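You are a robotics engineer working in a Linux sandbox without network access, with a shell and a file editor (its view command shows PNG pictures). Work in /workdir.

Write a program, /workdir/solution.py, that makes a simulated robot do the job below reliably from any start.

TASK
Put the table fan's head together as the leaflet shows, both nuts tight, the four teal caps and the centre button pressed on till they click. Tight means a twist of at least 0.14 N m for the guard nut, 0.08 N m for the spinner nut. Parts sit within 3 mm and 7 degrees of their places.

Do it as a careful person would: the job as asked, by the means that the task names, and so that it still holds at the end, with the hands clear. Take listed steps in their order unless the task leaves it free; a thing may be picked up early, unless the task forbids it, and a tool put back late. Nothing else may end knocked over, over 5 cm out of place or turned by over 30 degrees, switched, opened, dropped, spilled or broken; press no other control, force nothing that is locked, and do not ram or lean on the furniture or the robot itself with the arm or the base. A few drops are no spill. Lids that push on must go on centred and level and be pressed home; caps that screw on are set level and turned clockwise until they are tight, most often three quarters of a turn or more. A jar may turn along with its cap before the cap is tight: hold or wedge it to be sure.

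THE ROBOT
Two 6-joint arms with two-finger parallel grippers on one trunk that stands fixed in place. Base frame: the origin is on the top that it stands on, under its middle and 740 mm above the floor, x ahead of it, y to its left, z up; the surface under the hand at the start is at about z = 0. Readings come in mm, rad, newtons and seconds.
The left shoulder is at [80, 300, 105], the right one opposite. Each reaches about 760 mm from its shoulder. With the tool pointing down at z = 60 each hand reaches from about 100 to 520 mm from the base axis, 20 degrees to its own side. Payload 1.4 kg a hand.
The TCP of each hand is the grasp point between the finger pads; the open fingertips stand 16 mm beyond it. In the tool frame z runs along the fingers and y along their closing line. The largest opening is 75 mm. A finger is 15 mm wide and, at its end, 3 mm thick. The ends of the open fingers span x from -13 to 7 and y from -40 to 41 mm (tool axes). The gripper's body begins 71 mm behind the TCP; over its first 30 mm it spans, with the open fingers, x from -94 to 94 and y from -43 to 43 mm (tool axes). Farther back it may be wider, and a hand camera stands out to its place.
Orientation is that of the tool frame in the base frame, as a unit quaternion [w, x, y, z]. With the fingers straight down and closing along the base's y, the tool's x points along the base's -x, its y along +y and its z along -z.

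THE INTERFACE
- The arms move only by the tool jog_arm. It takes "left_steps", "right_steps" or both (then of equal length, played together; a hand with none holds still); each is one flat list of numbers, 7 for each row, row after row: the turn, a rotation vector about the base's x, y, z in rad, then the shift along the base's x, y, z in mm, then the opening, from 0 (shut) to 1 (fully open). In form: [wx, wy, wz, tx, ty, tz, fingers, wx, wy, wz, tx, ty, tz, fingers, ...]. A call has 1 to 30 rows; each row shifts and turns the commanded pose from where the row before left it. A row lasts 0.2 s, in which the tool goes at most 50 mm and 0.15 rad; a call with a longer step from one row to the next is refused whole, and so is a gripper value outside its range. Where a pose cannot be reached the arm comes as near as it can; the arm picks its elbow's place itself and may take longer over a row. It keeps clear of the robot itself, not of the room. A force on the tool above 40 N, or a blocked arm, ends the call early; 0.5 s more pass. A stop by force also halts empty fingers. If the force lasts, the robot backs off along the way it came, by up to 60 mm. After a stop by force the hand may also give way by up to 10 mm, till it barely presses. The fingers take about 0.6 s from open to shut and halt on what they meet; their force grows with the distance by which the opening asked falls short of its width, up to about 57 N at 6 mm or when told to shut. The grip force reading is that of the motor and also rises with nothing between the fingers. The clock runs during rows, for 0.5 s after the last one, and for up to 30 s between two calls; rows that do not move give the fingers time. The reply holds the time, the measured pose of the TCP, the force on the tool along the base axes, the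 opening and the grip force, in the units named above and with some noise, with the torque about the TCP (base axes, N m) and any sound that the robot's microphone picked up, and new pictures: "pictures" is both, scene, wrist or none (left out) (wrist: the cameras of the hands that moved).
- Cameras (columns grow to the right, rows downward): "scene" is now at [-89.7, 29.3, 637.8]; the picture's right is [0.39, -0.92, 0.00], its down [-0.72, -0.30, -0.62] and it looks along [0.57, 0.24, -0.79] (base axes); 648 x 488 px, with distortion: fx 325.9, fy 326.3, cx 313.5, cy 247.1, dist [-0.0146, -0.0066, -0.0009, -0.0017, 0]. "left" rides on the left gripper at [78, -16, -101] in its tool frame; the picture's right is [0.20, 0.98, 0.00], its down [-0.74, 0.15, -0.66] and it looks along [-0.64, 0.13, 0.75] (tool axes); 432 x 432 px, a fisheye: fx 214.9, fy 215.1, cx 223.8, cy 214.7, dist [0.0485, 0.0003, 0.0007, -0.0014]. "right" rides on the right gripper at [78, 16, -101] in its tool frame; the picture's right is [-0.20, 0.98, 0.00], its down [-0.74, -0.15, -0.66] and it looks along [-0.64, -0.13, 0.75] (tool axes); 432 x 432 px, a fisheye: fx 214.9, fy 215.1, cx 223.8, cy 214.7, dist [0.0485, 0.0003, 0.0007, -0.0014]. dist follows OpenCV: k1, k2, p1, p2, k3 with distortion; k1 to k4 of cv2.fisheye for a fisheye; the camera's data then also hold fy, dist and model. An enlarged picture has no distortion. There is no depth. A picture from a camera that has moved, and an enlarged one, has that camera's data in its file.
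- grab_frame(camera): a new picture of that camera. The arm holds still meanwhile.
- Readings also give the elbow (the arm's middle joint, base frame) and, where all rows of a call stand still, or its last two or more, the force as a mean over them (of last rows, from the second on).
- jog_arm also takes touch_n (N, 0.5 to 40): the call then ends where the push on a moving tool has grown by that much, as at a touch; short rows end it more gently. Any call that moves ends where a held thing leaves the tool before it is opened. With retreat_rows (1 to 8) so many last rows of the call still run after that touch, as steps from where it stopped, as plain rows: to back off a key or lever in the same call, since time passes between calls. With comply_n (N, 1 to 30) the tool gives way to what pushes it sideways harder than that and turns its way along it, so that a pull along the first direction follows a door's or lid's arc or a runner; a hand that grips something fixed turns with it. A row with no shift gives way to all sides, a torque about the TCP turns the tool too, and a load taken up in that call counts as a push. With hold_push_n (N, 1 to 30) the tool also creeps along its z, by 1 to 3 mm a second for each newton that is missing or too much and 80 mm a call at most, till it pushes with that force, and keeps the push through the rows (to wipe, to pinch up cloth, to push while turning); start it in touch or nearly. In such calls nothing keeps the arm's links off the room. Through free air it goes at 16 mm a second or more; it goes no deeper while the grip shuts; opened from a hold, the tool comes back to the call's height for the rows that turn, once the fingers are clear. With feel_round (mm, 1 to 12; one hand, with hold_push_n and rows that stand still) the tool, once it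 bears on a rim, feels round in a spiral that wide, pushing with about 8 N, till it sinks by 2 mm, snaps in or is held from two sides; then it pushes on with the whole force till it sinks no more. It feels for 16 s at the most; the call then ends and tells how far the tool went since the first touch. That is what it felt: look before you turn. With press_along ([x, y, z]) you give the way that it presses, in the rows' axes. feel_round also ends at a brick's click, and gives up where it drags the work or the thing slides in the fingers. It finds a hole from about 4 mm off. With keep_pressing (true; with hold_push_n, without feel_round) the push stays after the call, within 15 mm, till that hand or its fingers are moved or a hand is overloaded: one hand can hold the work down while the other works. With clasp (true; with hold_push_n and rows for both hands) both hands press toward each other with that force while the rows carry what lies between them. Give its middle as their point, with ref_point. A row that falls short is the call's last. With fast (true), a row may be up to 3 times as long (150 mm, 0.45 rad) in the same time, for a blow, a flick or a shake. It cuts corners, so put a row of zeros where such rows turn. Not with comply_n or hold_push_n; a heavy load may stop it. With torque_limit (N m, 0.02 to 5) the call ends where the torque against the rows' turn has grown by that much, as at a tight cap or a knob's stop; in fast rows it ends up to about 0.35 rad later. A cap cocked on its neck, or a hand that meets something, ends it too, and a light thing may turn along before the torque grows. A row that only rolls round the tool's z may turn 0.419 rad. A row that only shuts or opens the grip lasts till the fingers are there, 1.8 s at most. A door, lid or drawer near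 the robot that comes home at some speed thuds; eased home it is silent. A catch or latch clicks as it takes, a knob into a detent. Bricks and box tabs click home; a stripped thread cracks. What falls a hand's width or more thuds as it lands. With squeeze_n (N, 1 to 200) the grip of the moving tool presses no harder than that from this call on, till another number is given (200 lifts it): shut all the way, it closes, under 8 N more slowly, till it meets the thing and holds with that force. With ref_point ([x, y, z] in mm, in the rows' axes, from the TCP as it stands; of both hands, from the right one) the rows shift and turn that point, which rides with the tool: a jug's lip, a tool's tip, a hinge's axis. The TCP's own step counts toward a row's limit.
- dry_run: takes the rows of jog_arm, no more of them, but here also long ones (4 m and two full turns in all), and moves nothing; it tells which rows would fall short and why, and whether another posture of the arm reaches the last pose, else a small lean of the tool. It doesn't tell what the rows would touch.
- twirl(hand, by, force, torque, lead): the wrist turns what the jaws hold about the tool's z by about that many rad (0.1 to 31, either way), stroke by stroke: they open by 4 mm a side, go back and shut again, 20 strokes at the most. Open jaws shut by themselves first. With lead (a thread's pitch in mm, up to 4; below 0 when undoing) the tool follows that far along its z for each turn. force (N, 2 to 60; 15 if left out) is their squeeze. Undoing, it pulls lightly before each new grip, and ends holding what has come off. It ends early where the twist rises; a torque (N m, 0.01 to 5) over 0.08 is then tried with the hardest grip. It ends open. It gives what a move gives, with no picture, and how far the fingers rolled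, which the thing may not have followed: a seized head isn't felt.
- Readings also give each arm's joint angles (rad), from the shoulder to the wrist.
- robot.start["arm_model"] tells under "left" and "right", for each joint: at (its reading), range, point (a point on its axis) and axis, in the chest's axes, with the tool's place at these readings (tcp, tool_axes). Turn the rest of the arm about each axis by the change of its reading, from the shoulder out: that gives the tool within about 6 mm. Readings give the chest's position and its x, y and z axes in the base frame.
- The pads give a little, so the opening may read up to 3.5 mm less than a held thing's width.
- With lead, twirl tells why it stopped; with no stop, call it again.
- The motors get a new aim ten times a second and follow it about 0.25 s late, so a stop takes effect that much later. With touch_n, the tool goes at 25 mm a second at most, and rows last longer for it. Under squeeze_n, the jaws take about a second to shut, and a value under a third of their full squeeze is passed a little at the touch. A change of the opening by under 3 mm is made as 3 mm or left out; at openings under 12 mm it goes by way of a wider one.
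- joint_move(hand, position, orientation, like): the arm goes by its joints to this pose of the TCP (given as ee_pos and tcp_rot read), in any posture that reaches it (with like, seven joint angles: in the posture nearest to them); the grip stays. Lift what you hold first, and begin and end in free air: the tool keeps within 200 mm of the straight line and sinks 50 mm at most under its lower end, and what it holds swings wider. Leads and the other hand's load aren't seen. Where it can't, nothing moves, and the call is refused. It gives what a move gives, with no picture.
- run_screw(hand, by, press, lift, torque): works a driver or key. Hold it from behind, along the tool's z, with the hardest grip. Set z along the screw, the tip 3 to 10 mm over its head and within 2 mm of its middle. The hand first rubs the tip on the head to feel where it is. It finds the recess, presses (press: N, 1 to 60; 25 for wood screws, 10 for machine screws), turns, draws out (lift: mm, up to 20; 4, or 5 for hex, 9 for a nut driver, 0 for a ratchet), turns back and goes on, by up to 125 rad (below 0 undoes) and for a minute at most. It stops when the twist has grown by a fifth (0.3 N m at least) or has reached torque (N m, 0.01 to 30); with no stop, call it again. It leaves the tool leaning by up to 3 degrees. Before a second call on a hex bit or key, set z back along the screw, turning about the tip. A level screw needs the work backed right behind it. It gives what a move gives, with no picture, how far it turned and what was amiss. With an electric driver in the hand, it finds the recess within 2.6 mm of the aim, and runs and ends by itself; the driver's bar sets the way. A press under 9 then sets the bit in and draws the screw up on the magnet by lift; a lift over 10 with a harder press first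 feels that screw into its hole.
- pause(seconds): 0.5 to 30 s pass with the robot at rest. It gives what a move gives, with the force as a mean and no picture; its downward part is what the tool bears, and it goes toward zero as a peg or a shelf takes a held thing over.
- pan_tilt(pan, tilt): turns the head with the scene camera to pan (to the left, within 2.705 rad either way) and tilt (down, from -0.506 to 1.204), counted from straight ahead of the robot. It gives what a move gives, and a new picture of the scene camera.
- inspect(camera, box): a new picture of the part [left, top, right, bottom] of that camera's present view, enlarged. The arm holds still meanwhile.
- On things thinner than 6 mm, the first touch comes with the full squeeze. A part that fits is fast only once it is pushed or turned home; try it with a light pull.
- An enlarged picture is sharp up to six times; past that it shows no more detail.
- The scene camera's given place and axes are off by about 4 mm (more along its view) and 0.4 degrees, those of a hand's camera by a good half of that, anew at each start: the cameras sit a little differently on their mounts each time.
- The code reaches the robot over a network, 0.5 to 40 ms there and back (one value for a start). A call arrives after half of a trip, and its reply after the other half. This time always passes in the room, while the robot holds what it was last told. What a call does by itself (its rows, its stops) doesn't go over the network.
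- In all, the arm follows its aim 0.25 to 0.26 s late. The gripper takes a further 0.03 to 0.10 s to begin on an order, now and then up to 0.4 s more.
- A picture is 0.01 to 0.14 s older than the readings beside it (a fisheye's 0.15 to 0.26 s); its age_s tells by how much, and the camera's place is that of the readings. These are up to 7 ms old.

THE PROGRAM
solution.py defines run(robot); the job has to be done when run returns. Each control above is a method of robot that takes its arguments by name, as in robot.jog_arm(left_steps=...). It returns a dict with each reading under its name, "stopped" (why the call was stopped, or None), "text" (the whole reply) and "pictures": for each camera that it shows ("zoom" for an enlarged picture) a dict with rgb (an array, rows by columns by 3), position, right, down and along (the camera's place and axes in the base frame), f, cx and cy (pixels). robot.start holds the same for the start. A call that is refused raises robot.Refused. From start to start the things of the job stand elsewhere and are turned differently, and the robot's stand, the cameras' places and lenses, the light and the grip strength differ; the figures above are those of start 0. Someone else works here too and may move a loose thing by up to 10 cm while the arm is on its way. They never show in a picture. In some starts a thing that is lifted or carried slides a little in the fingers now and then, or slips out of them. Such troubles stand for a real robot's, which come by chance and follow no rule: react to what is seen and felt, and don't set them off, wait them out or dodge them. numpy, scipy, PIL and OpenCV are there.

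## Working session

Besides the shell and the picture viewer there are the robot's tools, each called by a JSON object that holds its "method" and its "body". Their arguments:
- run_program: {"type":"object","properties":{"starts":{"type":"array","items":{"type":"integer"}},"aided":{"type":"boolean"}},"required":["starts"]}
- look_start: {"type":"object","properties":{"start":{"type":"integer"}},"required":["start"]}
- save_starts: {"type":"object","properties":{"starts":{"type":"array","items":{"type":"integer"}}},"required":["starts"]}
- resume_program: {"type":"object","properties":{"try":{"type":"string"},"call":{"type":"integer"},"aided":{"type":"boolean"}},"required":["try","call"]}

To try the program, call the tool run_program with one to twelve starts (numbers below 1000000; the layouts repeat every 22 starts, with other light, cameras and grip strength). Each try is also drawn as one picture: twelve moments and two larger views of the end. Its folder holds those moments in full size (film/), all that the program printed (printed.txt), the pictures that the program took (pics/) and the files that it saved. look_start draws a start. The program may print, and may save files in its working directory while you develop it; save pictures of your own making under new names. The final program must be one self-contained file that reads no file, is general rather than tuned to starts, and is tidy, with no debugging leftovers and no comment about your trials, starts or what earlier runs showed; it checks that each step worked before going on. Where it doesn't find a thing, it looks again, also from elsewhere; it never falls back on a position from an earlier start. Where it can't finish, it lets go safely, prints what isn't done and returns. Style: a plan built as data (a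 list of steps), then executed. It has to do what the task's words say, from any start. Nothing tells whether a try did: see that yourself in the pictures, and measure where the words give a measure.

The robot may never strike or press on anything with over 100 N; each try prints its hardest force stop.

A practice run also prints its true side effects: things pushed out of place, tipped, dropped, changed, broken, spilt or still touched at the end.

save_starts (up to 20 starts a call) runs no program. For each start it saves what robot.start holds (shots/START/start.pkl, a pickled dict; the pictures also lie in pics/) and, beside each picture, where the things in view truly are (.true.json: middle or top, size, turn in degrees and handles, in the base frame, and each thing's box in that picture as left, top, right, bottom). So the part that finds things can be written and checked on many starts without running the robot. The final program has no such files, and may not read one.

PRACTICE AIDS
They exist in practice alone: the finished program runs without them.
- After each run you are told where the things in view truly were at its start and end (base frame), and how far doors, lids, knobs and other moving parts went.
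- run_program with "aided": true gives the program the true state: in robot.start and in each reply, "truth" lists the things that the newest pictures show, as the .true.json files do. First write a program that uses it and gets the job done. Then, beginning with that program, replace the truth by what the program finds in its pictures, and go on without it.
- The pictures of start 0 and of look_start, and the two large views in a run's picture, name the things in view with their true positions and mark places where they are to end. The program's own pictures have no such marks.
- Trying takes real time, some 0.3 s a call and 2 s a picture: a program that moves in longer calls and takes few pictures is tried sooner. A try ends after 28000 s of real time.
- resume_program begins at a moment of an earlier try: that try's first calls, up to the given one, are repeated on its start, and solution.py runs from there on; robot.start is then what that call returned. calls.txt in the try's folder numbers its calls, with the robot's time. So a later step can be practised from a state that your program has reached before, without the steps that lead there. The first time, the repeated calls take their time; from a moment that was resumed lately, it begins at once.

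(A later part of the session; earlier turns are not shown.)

```bash
cd /workdir/dev; cat i_grip.py
```

```text
# ---------------------------------------------------------------- taking parts and putting them down

HELD = (1.5, 1.5, 1.5, 0.04, 0.04, 0.04)
SLID = (5, 5, 5, 0.2, 0.2, 0.2)
LEANS = np.array([0, 8, 16, 22, 26, 30, 33, 37, 41, 45, 47, 49, 52, 55, 56.3, 57.5, 59, 61]) * DEG
OVERTURNED, TUMBLE_LEANS = 55 * DEG, np.array([-34, -22, 0, 22, 37, 48]) * DEG
NOSE, DRAW, GUARD_PULL = np.array([1.5, 0.0, 16.0]), 60.0, 155.0


class Grip:
    """Where the fingertips take a part (one of the points, in its frame), how wide it is there, and the best and the
    greatest lean at which it can be fitted.

    The fingers open by so much beyond that width to take the part, and to let go of it.
    """

    def __init__(self, points, width, lean, squeeze, spare=(14.0, 14.0), most=90):
        self.points, self.width, self.squeeze = np.array(points, float), width, squeeze
        self.lean, self.most = lean * DEG, most * DEG
        self.opening, self.parting = width + np.array(spare)


GRIPS = {
    REAR_GUARD: Grip([at + 36.7 * UP for at in PIN_PLACES], 6, 41, 200, (22, 22)),
    COVERED_GUARD: Grip([PIN_PLACES[0] * 0.95 + 39 * UP], 6, 41, 200, (18, 22)),
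    GUARD_NUT: Grip([(0, 0, 3.5)], 39, 30, 30),
    SPACER: Grip([(0, 0, 3)], 15, 30, 25),
    PROPELLER: Grip([(0, 0, 13), (0, 0, 15), (0, 0, 17)], 30, 33, 40),
    SPINNER_NUT: Grip([(0, 0, 3)], 25, 37, 30),
    FRONT_GUARD: Grip([(0, 0, 37.5)], 44, 33, 40),
    CAP: Grip([(0, 0, 9.4)], 15, 33, 25, (11, 6), 49),
    BUTTON: Grip([(0, 0, 9)], 34, 33, 35),
}


class Seat:
    """Where a part belongs on its host.

    On its way down the part passes gates (height over the seat, how closely it must be lined up there) with the push (N);
    it lies by itself at the height rest. turns are the angles at which it fits, if not at all; swing is how the hand
    had best be turned there.
    """

    def __init__(self, host, place, gates, rest=0.0, push=2.0, turns=(), swing=0.0):
        self.host, self.local, self.gates, self.rest, self.push = host, pose(place), gates, rest, push
        self.turns, self.swing, self.rise = np.array(turns) * DEG, swing * DEG, gates[0][0] + 8
        self.keyed, self.part, self.failures = bool(turns), None, 0

    @property
    def at(self):
        return self.host.at @ self.local

    def receive(self, part, height=0.0, angle=0.0):
        """From now on the part counts as sitting here, that high and turned by about the angle."""
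        part.host, part.local = self.host, self.local @ upright(height * UP, angle - self.keyed * wrap(angle, 90 * DEG))


def spot_seat(at, turns=()):
    """A seat on the bare board."""
    return Seat(Part(None, at), (0, 0, 0), [(6, 2.0)], turns=turns)


def awkwardness(at):
    """How far a part that is let go of in this pose is from standing upright; on its side it is half way there."""
    return np.interp(tilt_of(at) / DEG, (0, 30, 55, 90, 135, 180), (0, 20, 150, 80, 250, 170))


class Handler(Finder):
    """Takes parts and carries them."""

    def merit(self, tool, rise, points, rings, least=3.0, best_swing=0.0, margin=0.03):
        """How well the tool can stand here and rise; None if it cannot."""
        merit = 0.0
        for height in (rise, 0):
            joints = self.arm.solve(shifted(tool, height * UP), self.arm.home, margin)
            if joints is None:
                return None
            merit += np.interp(self.arm.room(joints), (-0.25, 0.03, 0.25), (-12, 0, 3))
        there, rings = carry(tool, points), rings[rings[:, 5] > carry(tool, TIP)[2] - 1]
        low = there[np.linalg.norm(there - carry(tool, TIP), axis=1) > 60, 2].min() - BOARD
        room = min(low, *(clearance(there + height * UP, rings, 12) for height in (0, 15, 30, 50, 75)))
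        swing = wrap(stance_of(tool)[0] - self.arm.bearing(tool[:3, 3]))
        merit += 0.4 * (clearance(there, SHOULDER, 30) - 30)
        return merit + room - (4.5 if best_swing else 1.5) * abs(swing - best_swing) if room > least else None

    def set_ways(self, part, in_hand, seat):
        """The tool's poses that put a part on its seat, the best first, each with its merit; one in the hand needs less to spare."""
        turns, ease = seat.turns, float(self.held is part)
        if not seat.keyed:
            turns = self.arm.bearing(seat.at[:3, 3]) - stance_of(seat.at @ inverse(in_hand))[0] + np.arange(-75, 76, 7.5) * DEG
        rings = rings_of(self.others(part))
        points, rings = self.bulk.points(GRIPS[part.kind].parting), rings[rings[:, 5] > seat.at[2, 3] + 2]
        ways = []
        for tool in (seat.at @ upright((0, 0, 0), angle) @ inverse(in_hand) for angle in turns):
            merit = self.merit(shifted(tool, seat.rest * UP), seat.rise - seat.rest, points, rings, -1.8 - 2 * ease, seat.swing, -0.1 - 0.1 * ease)
            view = clearance(np.linspace(carry(tool, TIP), (tool @ self.hand.mount)[:3, 3], 30)[4:], rings, 4.0)
            if merit is not None and view > -4.5 - 3 * ease:
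                ways.append((merit + 1.5 * (view - 4), tool))
        return best_first(ways)

    def grips(self, part, rings, leans=LEANS):
        """The tool's poses that take a part, the best first, each with its merit."""
        grip, ways = GRIPS[part.kind], []
        points = self.bulk.points(grip.opening)
        for point, higher in zip(carry(part.at, grip.points), grip.points[:, 2] - grip.points[0, 2]):
            if part.tipped:
                azimuths = math.atan2(part.at[1, 2], part.at[0, 2]) + np.array([0, math.pi])
            else:
                azimuths = self.arm.bearing(point) + np.arange(-75, 76, 15) * DEG
            for tool in (gripping(point, azimuth, lean) for azimuth in azimuths for lean in leans):
                merit = self.merit(tool, 8, points, rings, margin=-0.17)
                if merit is not None:
                    lean = stance_of(inverse(part.at) @ tool)[1]
                    ways.append((merit - (0.3 * abs(lean - grip.lean) + 3 * max(0, lean - grip.most)) / DEG - 1.5 * higher, tool))
        return best_first(ways)

    def ways_to_take(self, part, seat):
        """The tool's poses that take the part so that it can be put on the seat, the best first, each with its merit."""
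        ways, onward = [], {}
        for merit, tool in self.grips(part, rings_of(self.others(part))):
            in_part = inverse(part.at) @ tool
            key = len(onward) if seat.keyed else (round(stance_of(in_part)[1] / DEG), round(carry(in_part, TIP)[2]))
            if key not in onward:
                onward[key] = self.set_ways(part, inverse(in_part), seat)
            ways += [(merit + further, tool) for further, _ in onward[key][:1]]
        return best_first(ways)

    def first_allowed(self, ways):
        """The best of the ways to take a part that the robot agrees to, or None."""
        for merit, tool in ways[:30]:
            low = self.arm.nearest(tool, self.arm.home)[0]
            high = self.raised(tool, low, 100)
            if high is not None and self.allowed([self.hand.here(), high, low]):
                say('way', f'merit {merit:.1f}', np.array(stance_of(tool)) / DEG, f'elbow {low[2]:.2f}', carry(tool, TIP))
                return tool
        return None

    def reach_for(self, part, tool):
        """Lowers the open fingers round the part by sight; tells whether it was where the tool's pose takes it."""
        hand, planned, tip = self.hand, part.at, carry(tool, TIP)
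        point = min(GRIPS[part.kind].points, key=lambda point: np.linalg.norm(carry(planned, point) - tip))
        hand.opening = GRIPS[part.kind].opening
        self.travel(self.arm.true_pose(self.raised(tool, self.arm.nearest(tool, self.arm.home)[0], tip[2] + 32)))
        for reach, rise in ((12, 15), (4, 0)):
            if not self.sight_lying(part, reach):
                self.rise(20)
                self.search(part)
                return False
            move = carry(part.at, point) - carry(planned, point)
            goal = shifted(tool, move + rise * UP)
            if np.linalg.norm(move) > 8 or tilt_of(inverse(planned) @ part.at) > 15 * DEG or self.arm.nearest(goal, hand.joints)[1] > 0.1 + rise / 5:
                return False
            hand.settle(goal, *((2.0, 3.0) if rise else (0.7, 1.0)))
        return True

    def close_on(self, part, tool):
        """Grips the part with the tool in that pose; tells whether it did."""
        hand, grip = self.hand, GRIPS[part.kind]
        if not self.reach_for(part, tool):
            return False
        state(self, ' down')
        hand.set_fingers(0, squeeze_n=grip.squeeze)
        state(self, ' shut')
        if abs(hand.width - grip.width + 1) > 3:
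            hand.set_fingers(grip.opening)
            self.rise(22)
            return False
        if part.kind is SPACER and not part.fallen and part.place[2] > BOARD + PEG_SHOULDER / 2 and not self.all_of(PEG):
            self.parts.append(Part(PEG, pose(np.r_[part.place[:2], BOARD])))
        self.held, self.in_hand, self.came_from, part.fallen = part, inverse(hand.at) @ part.at, part.at, False
        self.check_grip()
        return True

    def pick_up(self, part, tool):
        """Grips the part with the tool in that pose and lifts it; tells whether it did."""
        if not self.close_on(part, tool):
            return False
        self.hand.glide(shifted(self.hand.at, 15 * UP), 6.0)
        self.check_hold()
        return True

    def take(self, part, seat):
        """Takes the part and lifts it; where no grip suits the seat, the part is first put in a handier place or pose."""
        for _ in range(8):
            if tilt_of(part.at) > OVERTURNED:
                self.tumble(part)
            elif (tool := self.first_allowed(self.ways_to_take(part, seat))) is not None:
                if self.pick_up(part, tool):
                    return
            elif seat.host.kind is not None and self.grips(part, rings_of(self.others(part))):
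                self.move_aside(part, seat)
            else:
                self.draw_out(part)
        raise Trouble(f"no way to take the {part.kind.name}")

    def has_hold(self):
        return self.held is not None and self.hand.width > 0.55 * GRIPS[self.held.kind].width - 1.5

    def check_grip(self):
        if not self.has_hold():
            raise Trouble(f"the {self.held.kind.name} is not between the fingers")

    def check_hold(self):
        """Finds how the held part sits in the fingers; gives the picture in which that showed."""
        part, hand = self.held, self.hand
        self.check_grip()
        part.at = hand.at @ self.in_hand
        fit, view = self.sight(part, 3, HELD)
        if fit.quality < LOOKS[part.kind].trusted:
            guesses = [hand.at @ pose(TIP, turn([0, angle * DEG, 0])) @ pose(-TIP) @ self.in_hand for angle in (0, -7, 7, -15, 15, -25, 25)]
            fit, view = max((fit, view), self.sight(part, 10, SLID, guesses), key=lambda found: found[0].quality)
        say(' held', f'{fit.quality:.2f}', gap(fit.at, part.at) * K6, hand.width)
        if fit.quality > 0.3:
            part.at, self.in_hand = fit.at, inverse(hand.at) @ fit.at
        return view

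    def bring(self, seat):
        """Carries the held part to above its seat; gives the angle at which it is to go on."""
        for _, tool in self.set_ways(self.held, self.in_hand, seat)[:5]:
            above = shifted(tool, seat.rise * UP)
            if self.allowed([self.hand.here(), self.arm.nearest(above, self.arm.home)[0], self.arm.nearest(tool, self.arm.home)[0]]):
                say('bring', np.array(stance_of(tool)) / DEG, self.arm.nearest(tool, self.arm.home)[0])
                self.travel(above)
                return yaw_of(inverse(seat.at) @ tool @ self.in_hand)
        raise Trouble(f"no way to set the {self.held.kind.name}")

    def release(self):
        """Opens the fingers and lifts them off."""
        part, hand = self.held, self.hand
        part.at, self.held = hand.at @ self.in_hand, None
        hand.set_fingers(GRIPS[part.kind].parting)
        state(self, ' open')
        self.rise(22)

    def is_handy(self, part, others):
        """Whether the part can be taken well from where it lies, even with the guards on."""
        cage = Part(CAGE, pose(REAR_GUARD_FOOT * UP), self.housing)
        if np.linalg.norm((part.place - cage.place)[:2]) < CAGE.radius + part.kind.radius + 3:
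            return False
        ways = self.grips(part, rings_of(others + [cage]), LEANS[4:10])
        return bool(ways) and ways[0][0] > 7

    def suits(self, part, spot, seat):
        """Whether the part can be put on the spot, and taken from there well, also for the seat if one is given."""
        if not (self.set_ways(part, self.in_hand, spot) if self.held is part else self.ways_to_take(part, spot)):
            return False
        lying, part.at = part.at, spot.at
        handy = part.kind.radius > 60 or self.is_handy(part, self.others(part)) and (seat is None or self.ways_to_take(part, seat))
        part.at = lying
        return bool(handy)

    def bare_places(self, part):
        """Places on the bare board with room for the part, the nearest and the roomiest first."""
        radius = part.kind.radius
        bare = band_mean(self.bare.astype(np.float32), 0, min(radius, 40) + 12) > 0.97
        distance = np.linalg.norm(GRID - self.arm.pivots[0, :2], axis=-1)
        places = GRID[bare & (distance > 270) & (distance < 600)][::7]
        room = np.min([np.linalg.norm(places - other.place[:2], axis=1) - radius - (115 if other is self.housing else other.kind.radius)
                       for other in self.others(part)], 0)
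        cost = np.linalg.norm(places - (self.came_from if self.held is part else part.at)[:2, 3], axis=1) - 6 * np.minimum(room, 32)
        tried = []
        for place in places[room > 12][np.argsort(cost[room > 12])]:
            if len(tried) < 25 and all(np.linalg.norm(place - before) > 25 + 2 * len(tried) for before in tried):
                tried.append(place)
                yield np.r_[place, BOARD]

    def free_spot(self, part, seat):
        """A seat on the bare board that suits the part: for a big one, the place that it came from."""
        if part.kind.radius > 60 and self.held is part:
            return spot_seat(upright(np.r_[self.came_from[:2, 3], BOARD], yaw_of(self.came_from)), (0,))
        for place in self.bare_places(part):
            if self.suits(part, spot := spot_seat(pose(place)), seat):
                return spot
        raise Trouble(f"no room on the board for the {part.kind.name}")

    def lay_down(self, tool):
        """Lowers the held part onto the board, with the tool in that pose, and lets go of it."""
        part, hand = self.held, self.hand
        hand.settle(shifted(tool, 4 * UP), 2.0, 1.5)
        tool[:2, 3] = hand.at[:2, 3]
        hand.follow([tool, tool], 3.0, [0, 0.7])
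        state(self, ' put')
        self.release()
        if not self.sight_lying(part, 8):
            part.fallen = True
            self.search(part)

    def move_aside(self, part, seat=None):
        spot = self.free_spot(part, seat)
        say('aside', part.kind.name, part.place, spot.at[:3, 3])
        if self.held is not part:
            self.take(part, spot)
        angle = self.bring(spot)
        self.check_hold()
        self.lay_down(spot.at @ upright((0, 0, 0), angle) @ inverse(self.in_hand))

    def turning_place(self, part, points, rings):
        """A bare place for the part, and an azimuth at which the hand can lean far both ways there."""
        for most, place in itertools.product(TUMBLE_LEANS[:-3:-1], (*self.bare_places(part), np.r_[part.ball[0][:2], BOARD])):
            ways = []
            for azimuth in self.arm.bearing(place) + np.arange(-90, 91, 15) * DEG:
                merits = [self.merit(gripping(place + 7 * UP, azimuth, lean, PAD), 35, points, rings) for lean in (TUMBLE_LEANS[0], most)]
                ways.append((None if None in merits else sum(merits), azimuth))
            if best_first(ways) and self.is_handy(Part(part.kind, pose(place)), self.others(part)):
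                return place, best_first(ways)[0][1]
        raise Trouble(f"no room on the board to turn the {part.kind.name} over")

    def tumble(self, part):
        """Takes a part that has fallen over and lays it down again, turned toward upright by up to a quarter turn."""
        points, rings = self.bulk.points(GRIPS[part.kind].opening), rings_of(self.others(part))
        place, facing = self.turning_place(part, points, rings)
        azimuths = math.atan2(part.at[1, 2], part.at[0, 2]) + np.arange(0, 360, 15 if abs(part.at[2, 2]) > 0.985 else 180) * DEG
        ways = []
        for tool in (gripping(part.ball[0], azimuth, lean, PAD) for azimuth in azimuths for lean in TUMBLE_LEANS):
            if (merit := self.merit(tool, 8, points, rings, margin=-0.17)) is not None:
                ways.append((merit - min(awkwardness(pose(rot=leaning(0, lean)) @ inverse(tool) @ part.at) for lean in TUMBLE_LEANS), tool))
        tool = self.first_allowed(best_first(ways))
        if tool is None:
            self.draw_out(part)
        elif self.pick_up(part, tool):
            ends = [lying(part.kind, place, leaning(facing, lean * DEG) @ self.in_hand[:3, :3]) for lean in range(-34, 58, 2)]
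            for tool in (at @ inverse(self.in_hand) for at in sorted(ends, key=awkwardness)):
                if self.merit(tool, 14, points, rings) is not None:
                    say('tumble', place, np.array(stance_of(tool)) / DEG, tilt_of(tool @ self.in_hand) / DEG)
                    self.travel(shifted(tool, 14 * UP))
                    part.fallen = True
                    return self.lay_down(tool)
            raise Trouble(f"no way to lay the {part.kind.name} down")

    def ways_to_draw(self, part):
        """Poses in which the shut hand, laid on its side, hooks behind the part or bears on it, the best first; each with its pull."""
        points, rings, ways = self.bulk.points(0.0), rings_of(self.others(part)), []
        top = np.r_[part.ball[0][:2], part.rings()[:, 5].max()]
        for swing, lean, roll, behind in itertools.product(range(-90, 91, 15), (45, 55), (-90, -60, 60, 90), (min(part.kind.radius, 17) + 4, 0)):
            out = -heading(self.arm.bearing(top) + swing * DEG)
            tool = pose(top - behind * out, leaning(self.arm.bearing(top) + swing * DEG, lean * DEG) @ turn([0, 0, roll * DEG])) @ pose(-NOSE)
            path = [self.arm.solve(shifted(tool, back * out + up * UP), self.arm.home, -0.1) for back, up in ((DRAW, 10), (0, 8), (0, 0), (DRAW, 0))]
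            if all(joints is not None for joints in path) and (room := self.room_along(path, points, rings)) > 2:
                track = np.r_[top[:2], BOARD + 5] + np.linspace(15, 55, 5)[:, None] * out
                gain = min(math.dist(track[-1, :2], self.housing.place[:2]), 140) - max(math.dist(track[-1, :2], self.arm.pivots[0, :2]), 600)
                bare = self.bare[np.linalg.norm(GRID - track[-1, :2], axis=-1) < 30].mean()
                room += min(clearance(track, rings, 90) - part.kind.radius, 5)
                ways.append((room + 0.3 * gain + 40 * bare + 15 * (behind > 0), (tool, DRAW * out, path)))
        return ((tool, pull) for _, (tool, pull, path) in best_first(ways)[:6] if self.allowed([self.hand.here(), *path]))

    def draw_out(self, part):
        """Draws a part that no grip reaches over the board, out from under the guard or nearer to the arm."""
        hand, planned = self.hand, part.ball[0]
        tool, pull = next(self.ways_to_draw(part), (None, None))
        if tool is None or planned[2] > BOARD + 30:
            raise Trouble(f"no way to get at the {part.kind.name}")
        say('draw', part.kind.name, part.place, pull, carry(tool, NOSE), tool[:3, :3].ravel())
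        hand.opening = 0.0
        self.travel(away := shifted(tool, pull + 10 * UP))
        hand.settle(shifted(tool, pull / 2 + 10 * UP), 2.0, 2.0)
        if self.sight_lying(part, 12) and np.linalg.norm(part.ball[0] - planned) < 15:
            tool = shifted(tool, part.ball[0] - planned)
            hand.settle(shifted(tool, 7 * UP), 1.5, 1.5)
            state(self, ' over')
            hand.sink(shifted(tool, -4 * UP), 1.0)
            state(self, ' on')
            hand.follow([shifted(hand.at, share * pull) for share in (0.25, 0.5, 0.75, 1.0)], 3.0, [0.7] * 4)
            state(self, ' drawn')
            part.at = shifted(part.at, 0.6 * pull)
            hand.ease()
            hand.glide(shifted(hand.at, 14 * UP), 4.0)
        hand.glide(away, 6.0)
        part.fallen = True
        self.search(part)

    def uncover(self, guard):
        """Draws the rear guard by a pin from under whatever lies on it, toward the arm, and lets it settle."""
        hand = self.hand
        if self.held is not guard:
            tool = self.first_allowed(self.grips(guard, rings_of(self.others(guard))))
            if tool is None or not self.close_on(guard, tool):
                raise Trouble("no hold on the covered guard")
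        start, middle = self.came_from @ inverse(self.in_hand), carry(self.came_from, UP * guard.kind.height / 2)
        pulls = [-GUARD_PULL * heading(self.arm.bearing(middle) + swing * DEG) for swing in range(-30, 31, 2)]
        pull = max(pulls, key=lambda by: min(math.dist((middle + by)[:2], other.place[:2]) - other.kind.radius for other in self.others()))
        say('pull', pull)
        hand.glide(shifted(start, pull), 5.0)
        self.check_hold()
        self.release()
        guard.kind, guard.fallen, guard.at = REAR_GUARD, True, upright(np.r_[guard.ball[0][:2], BOARD], yaw_of(guard.at))
        self.search(guard)

    def clear_the_way(self):
        """Frees the rear guard if it is covered, and moves those parts aside that the guards would put out of reach."""
        for guard in self.all_of(COVERED_GUARD):
            self.uncover(guard)
        for part in list(self.parts):
            near = np.linalg.norm((part.place - self.housing.place)[:2]) < 160
            if near and part.kind in (GUARD_NUT, SPINNER_NUT, SPACER, CAP, BUTTON) and not self.is_handy(part, [self.housing]):
                self.move_aside(part)
```

```bash
cd /workdir/dev; cat g_spot.py d_parts.py n_plan.py; cat w10.py y2.py x_debug.py full.py
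```

```text
# ---------------------------------------------------------------- spotting things from afar

CELL = 2.0
GRID = np.stack(np.meshgrid(np.arange(0, 1000, CELL), np.arange(-200, 560, CELL), indexing="ij"), -1)


class Look:
    """How a kind shows: its tint against the board (log ratios of red and of blue to green, and of the brightness),
    the bands that bear it (inner and outer radius, height), the quality of a fit that can be trusted, and the heights
    over the board at which it may stand."""

    def __init__(self, tint, bands, trusted=0.5, feet=(0.0,)):
        self.tint, self.bands, self.trusted, self.feet = np.array(tint), bands, trusted, feet

    def likeness(self, tints):
        """How far each tint is this one's, from 0 to 1."""
        strength = math.hypot(*self.tint[:2])
        spread = np.array([0.04 + 0.2 * strength] * 2 + [0.25 + 0.4 * strength])
        own, tints = self.tint / spread, tints / spread
        share = np.clip(tints @ own / (own @ own), 0, 1.3)
        return (np.minimum(share, 1) ** 2 * np.exp(-((tints - share[..., None] * own) ** 2).sum(-1) / 2)).astype(np.float32)

    def has_hue(self, view, points):
        """Whether the view has this hue, whatever its brightness, within the outline of the points."""
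        inside = cv2.fillConvexPoly(np.zeros(view.rgb.shape[:2], np.uint8), cv2.convexHull(view.pixels(points).astype(np.int32)), 1) > 0
        hues = tints_of(view.rgb, 1.5)[..., :2]
        return np.linalg.norm(np.median(hues[inside], 0) - np.median(hues[~inside], 0) - self.tint[:2]) < 0.2 + 0.5 * math.hypot(*self.tint[:2])


LOOKS = {
    HOUSING: Look((0.19, -0.05, 0.55), [(12, 28, 62)]),
    REAR_GUARD: Look((0.12, 0.04, 0.5), [(78, 82, 29), (17, 26, 3)]),
    COVERED_GUARD: Look((0.12, 0.04, 0.5), [(78, 82, 29), (17, 26, 3)], 0.45),
    FRONT_GUARD: Look((0.12, 0.04, 0.5), [(78, 82, 5), (9, 21, 42)]),
    PROPELLER: Look((-0.42, 0.42, 0.13), [(5, 14, 20), (28, 56, 9)]),
    GUARD_NUT: Look((0.11, 0.09, 0.26), [(12, 18, 12)], 0.38),
    SPINNER_NUT: Look((0.72, -0.62, 0.13), [(0, 10, 13)]),
    BUTTON: Look((0.36, -0.73, 0.39), [(0, 14, 13)]),
    STAND: Look((0.37, -0.28, 0.34), [(8, 12, 8)]),
    CAP: Look((-0.62, 0.06, 0.05), [(0, 5.5, 12)]),
    SPACER: Look((0.12, 0.08, -0.6), [(0, 6, 6)], 0.4, (PEG_SHOULDER, 0.0)),
}


def tints_of(rgb, blur):
    red, green, blue = np.moveaxis(np.log(cv2.GaussianBlur(rgb.astype(np.float32), (0, 0), blur) + 4), -1, 0)
    return np.dstack([red - green, blue - green, (red + green + blue) / 3])


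def band_mean(image, inner, outer):
    span = np.arange(-math.ceil(outer / CELL), math.ceil(outer / CELL) + 1) * CELL
    radius = np.hypot(*np.meshgrid(span, span))
    kernel = ((radius >= inner) & (radius <= outer)).astype(np.float32)
    return cv2.filter2D(image, -1, kernel / kernel.sum(), borderType=cv2.BORDER_CONSTANT)


class Chart:
    """A wide view, laid out on level grids. fingers holds the points of each finger."""

    RANGE = 440.0

    def __init__(self, view, fingers):
        self.view, self.levels = view, {}
        pixels = np.dstack(np.indices(view.rgb.shape[:2])[::-1])
        self.free = view.shows(pixels).astype(np.uint8)
        for finger in view.pixels(fingers):
            cv2.fillConvexPoly(self.free, cv2.convexHull(finger.astype(np.int32)), 0)
            self.free[int(np.percentile(finger[:, 1], 80)):] = 0
        self.free = cv2.erode(self.free, np.ones((7, 7), np.uint8)).astype(np.float32)
        self.near = np.linalg.norm(GRID - view.eye[:2], axis=-1) < self.RANGE
        ground = np.linalg.norm(view.on_level(pixels, BOARD) - view.eye, axis=-1) < self.RANGE
        tints = tints_of(view.rgb, 2.5)[ground & (self.free > 0)]
        board = np.median(tints[np.argsort(tints[:, 0] + tints[:, 1])[:len(tints) // 5]], 0)
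        board = np.median(tints[np.abs(tints - board)[:, :2].max(1) < 0.08], 0)
        self.tints = tints_of(view.rgb, 0.7) - board
        self.bare = (np.abs(self.laid(tints_of(view.rgb, 1.7) - board, BOARD)[..., :2]).max(-1) < 0.07) * self.seen(BOARD)

    def laid(self, image, z):
        if z not in self.levels:
            self.levels[z] = self.view.pixels(np.dstack([GRID, np.full(GRID.shape[:2], z)]))
        return sample(image, self.levels[z])

    def seen(self, z):
        return self.laid(self.free, z) * self.near

    def spots(self, kind, most=8):
        """The likeliest places of things of this kind, on or next to the board, each with its score."""
        look = LOOKS[kind]
        like, foot = look.likeness(self.tints) * self.free, BOARD + look.feet[0]
        score = 1.0
        for inner, outer, height in look.bands:
            seen = band_mean(self.seen(foot + height), inner, outer)
            score = score * band_mean(self.laid(like, foot + height) * self.near, inner, outer).clip(0) / np.maximum(seen, 0.75)
        around = np.minimum(self.laid(like, foot), self.laid(like, foot + look.bands[0][2]))
        edge = max(outer for _, outer, _ in look.bands) * 1.15 + 4
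        score = score ** (1 / len(look.bands)) - band_mean(around, edge, edge + 8)
        score *= np.minimum(band_mean(self.bare, kind.radius, kind.radius + 24) / 0.15, 1) * (GRID[..., 1] > OWN_SIDE)
        found = []
        while len(found) < most and score.max() > 0.3:
            cell = np.unravel_index(np.argmax(score), score.shape)
            found.append((float(score[cell]), np.r_[GRID[cell], foot]))
            score[np.linalg.norm(GRID - GRID[cell], axis=-1) < min(1.8 * kind.radius, 45) + 3] = 0
        return found


# ---------------------------------------------------------------- the parts, each about the middle of its foot

WHITE, BLACK = (1, 1, 1), (-1, -1, -1)
PEG_SHOULDER, REAR_GUARD_FOOT, FRONT_GUARD_FOOT = 8.0, 62.0, 34.0
PIN_CIRCLE = 91.0
PIN_PLACES = [PIN_CIRCLE * heading((k + 0.5) * math.pi / 2) for k in range(4)]
BLADE = np.array([(14.1, -4.9, 3.0), (39.4, -17.5, 1.4), (54.2, -16.5, 2.4), (63.4, -6.4, 4.8), (66.1, 12.7, 8.5),
                  (59.9, 29.9, 12.6), (48.7, 41.0, 15.5), (38.4, 41.7, 16.8), (29.4, 32.2, 15.8), (21.3, 17.8, 13.5),
                  (12.8, 8.6, 11.1)])
WIRES, WIRE = 28, np.array([(80, 10), (77.8, 18), (73.5, 23.3), (68, 27.2), (56, 31.6), (44, 33.1), (22, 33.8)])
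BANDS = list(zip((22, 40, 52, 60, 66, 71, 75, 78), (40, 52, 60, 66, 71, 75, 78, 80)))


def dome(radius, hub, depth):
    """How far a guard's wires lie off its rim."""
    return depth * math.sqrt(1 - (max(radius - hub, 0) / (80 - hub)) ** 2)


def housing_mesh():
    body = square([(0, 0), (32, 0), (32, 59)], 11.7, 4) + square([(29.5, 62), (0, 62)], 11.5, 4)
    return Mesh(body, square([(12, 62), (12, 64.5), (0, 64.5)]), lathe([(10, 64.5), (10, 77), (0, 77)]),
                lathe([(3, 77), (3, 114), (2, 115), (0, 115)], 16), square([(44.5, 0), (44.5, 30), (32.3, 30), (32.3, 0)]))


def rim(foot, top):
    return lathe([(79, foot), (81, foot), (81, top), (79, top), (79, foot)], 32)


def posts(shoulder):
    return [lathe([(0, 31), (8, 31), (8, shoulder), (3, shoulder), (3, 47), (2, 48), (0, 48)], 16, at) for at in PIN_PLACES]


def hub(foot):
    return lathe([(r, foot + z) for r, z in ((6.2, 0), (22, 0), (22, 8), (21, 9), (7.2, 9), (6.2, 8), (6.2, 0))])


def wires(foot, half=0.75):
    """The front guard's wires, as square bars."""
    along = np.gradient(WIRE, axis=0)
    across = half * along[:, ::-1] * [1, -1] / np.linalg.norm(along, axis=1, keepdims=True)
    bar = [[(r + out * dr, side * half, foot + z + out * dz) for out, side in ((1, -1), (1, 1), (-1, 1), (-1, -1))]
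           for (r, z), (dr, dz) in zip(WIRE, across)]
    return [[carry(upright((0, 0, 0), (k + 0.5) * 2 * math.pi / WIRES), ring) for ring in bar] for k in range(WIRES)]


def rear_guard_mesh():
    plate = lathe([(27, 0), (27, 3)])
    hole = [np.c_[12.4 * ring[:, :2] / np.abs(ring[:, :2]).max(1, keepdims=True), ring[:, 2]] for ring in plate]
    return Mesh(rim(24, 34), [hole[0], *plate, hole[1], hole[0]], *posts(34), tone=WHITE)


def near_side_mesh():
    """That half of the rear guard, round its first pin, which shows from the side."""
    band = [[radius * heading(angle * DEG) + z * UP for radius, z in ((79, 24), (79, 34), (81, 34), (81, 24))]
            for angle in np.linspace(-56.25, 146.25, 19)]
    bars = [[ring * [1, 1, -1] + 34 * UP for ring in bar[3::-1]] for bar in wires(0)]
    return Mesh(band, *posts(34)[:2], posts(34)[3], *bars[-2:], *bars[:9], tone=WHITE)


def front_guard_mesh():
    eyes = [lathe([(3.4, 0), (8, 0), (8, 3), (3.4, 3), (3.4, 0)], 16, at) for at in PIN_PLACES]
    return Mesh(rim(0, 10), hub(33), *eyes, tone=WHITE)


def propeller_mesh():
    middle, thick = np.tile(BLADE.mean(0), (len(BLADE), 1)), 1.6 * UP
    blades = [[carry(upright((0, 0, 0), k * 120 * DEG), ring) for ring in (middle - thick, BLADE - thick, BLADE, middle)]
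              for k in range(3)]
    return Mesh(lathe([(3.2, 0), (15, 0), (15, 19.2), (14.2, 20), (3.2, 20), (3.2, 0)]), *blades, tone=(-1, 0, 1))


def finger_mesh(width):
    """Both fingers in the tool's frame, from sections (z, least and greatest x, inner and outer y)."""
    sections = [(-58, -95, 8.7, 2.9, 2.9), (-58, -95, 8.7, 2.9, 25), (-28, -40.6, 8.2, 1.4, 13.2), (-12.8, -27.5, 8, 0, 7.2),
                (15, -5.4, 7.5, 0, 2.8), (16, -4, 6.7, 0.1, 2.3), (16, 0, 0, 1, 1)]
    rings = np.array([[(x0, y0, z), (x1, y0, z), (x1, y1, z), (x0, y1, z)] for z, x0, x1, y0, y1 in sections]) + [0, width / 2, 0]
    return Mesh(rings, rings[:, ::-1] * [1, -1, 1], tone=BLACK)


class Kind:
    """A sort of part. Its bulk is a list of upright rings (x, y, inner and outer radius, foot, top); it looks alike
    again after a turn by period; a guard's wires run along wire (radius, height)."""

    def __init__(self, name, mesh, bulk, period=None, wire=()):
        self.name, self.mesh, self.bulk, self.period, self.wire = name, mesh, np.array(bulk, float), period, wire
        self.height = self.bulk[:, 5].max()
        self.radius = (np.hypot(*self.bulk[:, :2].T) + self.bulk[:, 3]).max()


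HOUSING = Kind("housing", housing_mesh(),
               [(0, 0, 0, 45, 0, 30), *[(x, y, 0, 15, 0, 30) for x in (-33, 33) for y in (-33, 33)], (0, 0, 0, 41, 0, 62),
                (0, 0, 0, 10, 0, 77), (0, 0, 0, 3, 0, 115)], 90 * DEG)
REAR_GUARD = Kind("rear guard", rear_guard_mesh(),
                  [(0, 0, 0, 27, 0, 3), *[(0, 0, inner, outer, 23 - dome(inner, 27, 22), 25 - dome(outer, 27, 22)) for inner, outer in BANDS],
                   (0, 0, 79, 81, 24, 34), *[(*at[:2], 0, 8, 30, 34) for at in PIN_PLACES],
                   *[(*at[:2], 0, 3, 34, 48) for at in PIN_PLACES]], 90 * DEG,
                  [(radius, 24 - dome(radius, 27, 22)) for radius in range(36, 77, 4)])
COVERED_GUARD = Kind("covered guard", near_side_mesh(), REAR_GUARD.bulk)
FRONT_GUARD = Kind("front guard", front_guard_mesh(),
                   [(0, 0, 0, 22, 33, 42), *[(0, 0, 0, outer, 0, 11 + dome((inner + outer) / 2, 22, 26)) for inner, outer in BANDS],
                    (0, 0, 0, 81, 0, 10), *[(*at[:2], 0, 8, 0, 3) for at in PIN_PLACES]], 90 * DEG,
                   [(radius, 10 + dome(radius, 22, 26)) for radius in range(32, 77, 4)])
CAGE = Kind("cage", Mesh(rim(24, 44), hub(67), *posts(37), *wires(FRONT_GUARD_FOOT), tone=WHITE),
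            np.vstack([REAR_GUARD.bulk, FRONT_GUARD.bulk + np.array([0, 0, 0, 0, 1, 1]) * FRONT_GUARD_FOOT]), 90 * DEG)
PROPELLER = Kind("propeller", propeller_mesh(),
                 [(0, 0, 0, 15, 0, 20), *[(*carry(upright((0, 0, 0), k * 120 * DEG), (x, y, 0))[:2], 0, r, 0, top)
                                         for k in range(3) for x, y, r, top in ((45, 25, 18, 17), (48, 0, 19, 10), (22, 5, 11, 13))]],
                 120 * DEG)
GUARD_NUT = Kind("guard nut", Mesh(lobed([(10.6, 0, 0), (19.1, 1.4, 0), (20, 1.4, 0.9), (20, 1.4, 11.1), (19.1, 1.4, 12), (10.6, 0, 12), (10.6, 0, 0)]),
                                   tone=(1, 0.3, 1)), [(0, 0, 10, 20, 0, 12)], 36 * DEG)
SPINNER_NUT = Kind("spinner nut", Mesh(lobed([(0, 0, 12), (3.2, 0, 12), (3.2, 0, 0.9), (4.1, 0, 0), (13, 1, 0), (13, 1, 8.8), (12.4, 0, 8.81), (12.4, 0, 12.9), (8.4, 0, 17), (0, 0, 17)]),
                                       tone=(1, 0, -1)), [(0, 0, 0, 13, 0, 17)], 36 * DEG)
SPACER = Kind("spacer", Mesh(lathe([(3.3, 0), (7.5, 0), (7.5, 10), (4.1, 10), (3.3, 9.2), (3.3, 0)]), tone=BLACK), [(0, 0, 0, 7.5, 0, 10)])
CAP = Kind("cap", Mesh(lathe([(0, 11), (3, 11), (3, 1), (4, 0), (7.5, 0), (7.5, 13), (6.5, 14), (0, 14)]), tone=(-1, 0.5, 0.5)), [(0, 0, 0, 7.5, 0, 14)])
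BUTTON = Kind("button", Mesh(lathe([(0, 0), (5, 0), (6, 1), (6, 5.4), (17, 5.4), (17, 12), (15, 14), (0, 14)], 32), tone=(1, 0.5, -1)),
              [(0, 0, 0, 17, 0, 14)])
STAND = Kind("ring stand", Mesh(lathe([(6.5, 0), (13, 0), (13, 8), (6.5, 8), (6.5, 0)]), tone=(1, 0.3, -0.5)), [(0, 0, 0, 13, 0, 8)])
PEG = Kind("peg", Mesh(lathe([(0, 0), (6, 0), (6, 8), (0, 8)])), [(0, 0, 0, 6, 0, 8), (0, 0, 0, 3, 0, 16)])


# ---------------------------------------------------------------- the job

GUARD_NUT_TWIST, SPINNER_NUT_TWIST = 0.33, 0.21
QUARTERS = (0, 90, 180, 270)


def preparation(fitter):
    return [
        ("find the housing", fitter.find_housing),
        ("learn the arm's errors", fitter.calibrate),
        ("find the parts", fitter.survey),
        ("clear the way for the guards", fitter.clear_the_way),
    ]


def assembly(fitter):
    """The leaflet's steps, each as its name, its action and that action's arguments."""
    housing = fitter.housing
    rear, guard_nut, spacer, propeller, spinner, front, button = (
        fitter.all_of(kind)[0] for kind in (REAR_GUARD, GUARD_NUT, SPACER, PROPELLER, SPINNER_NUT, FRONT_GUARD, BUTTON))
    collar = Seat(housing, 65 * UP, [(50, 3.0), (12, 0.6)], rest=6.0, swing=45)
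    shaft_end = Seat(housing, 107 * UP, [(8, 0.6)], rest=6.4, swing=45)
    return [
        ("put the rear guard on", fitter.slip_on, rear,
         Seat(housing, REAR_GUARD_FOOT * UP, [(53, 2.5), (15, 1.2), (2.5, 0.4)], push=1.0, turns=QUARTERS)),
        ("start the guard nut", fitter.start_thread, guard_nut, collar),
        ("tighten the guard nut", fitter.screw, guard_nut, collar, GUARD_NUT_TWIST),
        ("put the spacer on", fitter.slip_on, spacer, Seat(housing, 77 * UP, [(38, 0.6)])),
        ("put the propeller on", fitter.slip_on, propeller, Seat(housing, 87 * UP, [(28, 0.6)])),
        ("start the spinner nut", fitter.start_thread, spinner, shaft_end),
        ("tighten the spinner nut", fitter.screw, spinner, shaft_end, SPINNER_NUT_TWIST),
        ("put the front guard on", fitter.close_cage, front, Seat(rear, FRONT_GUARD_FOOT * UP, [(14, 0.6)], push=1.5, turns=QUARTERS)),
        *[(f"press cap {number} on", fitter.snap_cap_on, Seat(rear, PIN_PLACES[pin] + 37 * UP, [(11, 0.6)], rest=1.4), 18)
          for number, pin in enumerate((3, 0, 2, 1), 1)],
        ("press the centre button on", fitter.snap_on, button, Seat(rear, (FRONT_GUARD_FOOT + 36.6) * UP, [(5.4, 0.6)], rest=1.4),
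         22, (10.0, 10.6)),
    ]


def execute(fitter, steps, tries=6):
    """Does the steps in their order, each one again where it goes wrong; gives the names of those that are not done."""
    for number, (name, action, *arguments) in enumerate(steps):
        for attempt in range(tries):
            try:
                begin(fitter, name)
                if attempt:
                    fitter.recover()
                action(*arguments)
                break
            except (Trouble, fitter.robot.Refused) as trouble:
                print(f"{name}: {trouble}")
        else:
            return [step[0] for step in steps[number:]]
    return []


def run(robot):
    fitter = Fitter(robot)
    undone = execute(fitter, preparation(fitter))
    undone = undone + ["put the head together"] if undone else execute(fitter, assembly(fitter))
    undone += execute(fitter, [("take the hand clear", fitter.withdraw)])
    print("Not done: " + "; ".join(undone) if undone else "The fan's head is put together.")
exec(open('/workdir/dev/full.py').read())
exec(open('/workdir/dev/dv.py').read().split("if __name__")[0].split('\n',2)[2])
import time
def side_mesh(wires_too):
    arc=np.array([heading(a*DEG) for a in np.linspace(-56.25,146.25,19)])
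    band=[[r*way+z*UP for r,z in ((79,24),(79,34),(81,34),(81,24))] for way in arc]
    P=posts(34)
    W=[[np.array(ring)*[1,1,-1]+[0,0,34] for ring in bar[:4]][::-1] for bar in wires(0)] if wires_too else []
    W=[w for k,w in enumerate(W) if abs(wrap((k+.5)*360/28*DEG-45*DEG))<70*DEG]
    return Mesh(band,P[3],P[0],P[1],*W,tone=WHITE)
if __name__=='__main__':
  ims=[]
  for wt in (0,1):
    M=side_mesh(wt); print(len(M.points))
    for n in (15,57):
        v=rv('055_start20',n); t0=time.time()
        spot=np.array([824,78,11.]); away=math.atan2(*(spot-v.eye)[1::-1]); fits=[]
        for tilt in (10,18,26):
          for side in (-30,0,30):
            G=[]
            for yaw in range(-40,45,10):
                R=turn(np.cross(UP,heading(away+side*DEG))*tilt*DEG)@turn([0,0,away+(135+yaw)*DEG])
                at=pose(spot-50*heading(away)+UP*(tilt*0.8),R); G.append(at)
            f=locate(v,M,G,35,(15,15,8,.15,.15,.2),level=True); fits.append(f)
            print(tilt,side,f'{f.quality:.2f}',f.count,f.at[:3,3],f'{tilt_of(f.at)/DEG:.1f} {math.atan2(f.at[1,2],f.at[0,2])/DEG:.1f} {yaw_of(f.at)/DEG:.1f}',carry(f.at,PIN_PLACES[0]+37*UP))
        print(time.time()-t0)
        f=max(fits,key=lambda f:f.quality); ims.append(draw(v,[(M,f.at)],600/max(v.size),gain=0.9))
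  sheet(ims,2)

def run(robot):
    b, step = restore(robot, '062_start20', 128); h = b.hand
    try:
        b.clear_the_way()
        b.robot.inspect(camera='scene', box=[250, 40, 480, 230])
        steps = assembly(b)
        print(execute(b, steps[:1]))
        b.robot.inspect(camera='scene', box=[250, 40, 480, 230])
    except Exception: print(traceback.format_exc()[-700:])

import os, pickle, time, sys, types, glob, traceback, builtins
np.set_printoptions(formatter={'float': lambda v: f'{v:.2f}'}, linewidth=200)
K6 = np.array([1, 1, 1, 1 / DEG, 1 / DEG, 1 / DEG])
SHOWN = [0]; LOG = open('log.txt', 'w', buffering=1); T0 = time.time(); CURRENT = []
def say(*a): builtins.print(f'[{SHOWN[0]}]', *a, file=LOG)
def print(*a): builtins.print(f'[{SHOWN[0]}]', *a); say('!!', *a)
def show(view, items, name, fit=None, screens=()):
    os.makedirs('dbg', exist_ok=True); SHOWN[0] += 1
    names = {id(k.mesh): k.name for k in globals().values() if isinstance(k, Kind)}
    ref = lambda items: [(names.get(id(m), 2 * m.points[:, 1].__abs__().min()), a) for m, a in items]
    pickle.dump(dict(jpg=cv2.imencode('.jpg', view.rgb, [1, 97])[1], camera=view.camera, focal=view.focal, middle=view.middle, fisheye=view.fisheye,
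                     name=name + (f' q{fit.quality:.2f} n{fit.count}' if fit else ''), items=ref(items), screens=ref(screens), truth=CURRENT[:]), open(f'dbg/{SHOWN[0]:03d}.pkl', 'wb'))
class Counter:
    def __init__(s, robot, n=0): s.r, s.n, s.start, s.Refused = robot, n, robot.start, robot.Refused
    def __getattr__(s, k):
        f = getattr(s.r, k)
        def g(**kw):
            s.n += 1; r = f(**kw)
            if k in ('inspect', 'grab_frame'): CURRENT[:] = r.get('truth') or []
            if k in ('jog_arm', 'pause'):
                extra = [l[:110] for l in r['text'].split('\n') if l[:4] not in ('left', 'righ', 'ches', 'head', '') and l[:2] != 't:']
                if extra: say('   >>', extra)
            return r
        return g
def _module():
    m = types.ModuleType(__name__); m.__dict__.update(globals()); sys.modules[__name__] = m
class _P(pickle.Pickler):
    def persistent_id(s, o):
        if isinstance(o, Kind): return ('kind', o.name)
        if isinstance(o, Counter): return ('robot', '')
        if isinstance(o, HandBulk): return ('bulk', '')
class _U(pickle.Unpickler):
    def find_class(s, m, n):
        return globals()[n] if m in ('<run_path>', '__main__') else super().find_class(m, n)
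    def persistent_load(s, p):
        return s.robot if p[0] == 'robot' else HandBulk() if p[0] == 'bulk' else {k.name: k for k in globals().values() if isinstance(k, Kind)}[p[1]]
def begin(b, name):
    b.hand.reply = dict(t=b.hand.reply['t'], left_gripper_force=0); os.makedirs('ck', exist_ok=True)
    _module(); _P(open(f'ck/{b.robot.n}.pkl', 'wb')).dump((b, b.robot.n, name)); say('==', name, 'call', b.robot.n, f't{b.hand.reply["t"]:.0f} wall{time.time() - T0:.0f} cpu{time.process_time():.0f}')
def restore(robot, run, call):
    _module(); u = _U(open(f'/workdir/runs/{run}/ck/{call}.pkl', 'rb')); u.robot = Counter(robot)
    b, u.robot.n, name = u.load()
    for p in b.parts: p.fallen = getattr(p, 'fallen', False)
    b.arm.limits[2, 0] = 0.3; b.came_from = getattr(b, 'came_from', b.held and b.held.at)
    return b, name
def state(b, tag=''):
    h = b.hand; az, ln = stance_of(h.at)
    say(f'{tag} t{h.reply["t"]:.0f} tip', carry(h.at, TIP), f'az{az / DEG:.1f} lean{ln / DEG:.1f} w{h.width} g{h.reply["left_gripper_force"]}', 'F', h.force, 'M', h.moment)
_run = run
def run(robot):
    try: _run(Counter(robot))
    except Exception: print(traceback.format_exc()[-700:])
    say('== end', f'wall{time.time() - T0:.0f} cpu{time.process_time():.0f}')
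def resume(robot, name, call, last=None):
    b, step = restore(robot, name, call)
    steps = preparation(b); names = [s[0] for s in steps]
    if step in names:
        if execute(b, steps[names.index(step):]): return
        step = None
    if not b.all_of(FRONT_GUARD):
        cage = b.all_of(CAGE)[0]; cage.kind = REAR_GUARD; b.parts.append(Part(FRONT_GUARD, np.eye(4))); steps = assembly(b); b.parts.pop(); cage.kind = CAGE
    else: steps = assembly(b)
    names = [s[0] for s in steps]
    print(execute(b, steps[names.index(step) if step else 0:names.index(last) + 1 if last else None]))
    if not last: execute(b, [("withdraw", b.withdraw)])
exec(open('/workdir/dev/tools.py').read())
_load('g_room','g_spot','h_bench','h_find','i_grip','j_fit','n_plan')
_src=open('/workdir/dev/x_debug.py').read()
exec(_src[_src.index('class _U'):_src.index('def begin')])
K6 = np.array([1, 1, 1, 1 / DEG, 1 / DEG, 1 / DEG])
say=print
def show(*a,**k): pass
class FakeRobot:
    class Refused(Exception): pass
    def dry_run(s,**k): return dict(text='')
def ck(run,c):
    u=_U(open(f'/workdir/runs/{run}/ck/{c}.pkl','rb')); u.robot=FakeRobot()
    b=u.load()[0]
    for p in b.parts: p.fallen=getattr(p,'fallen',False)
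    return b
```

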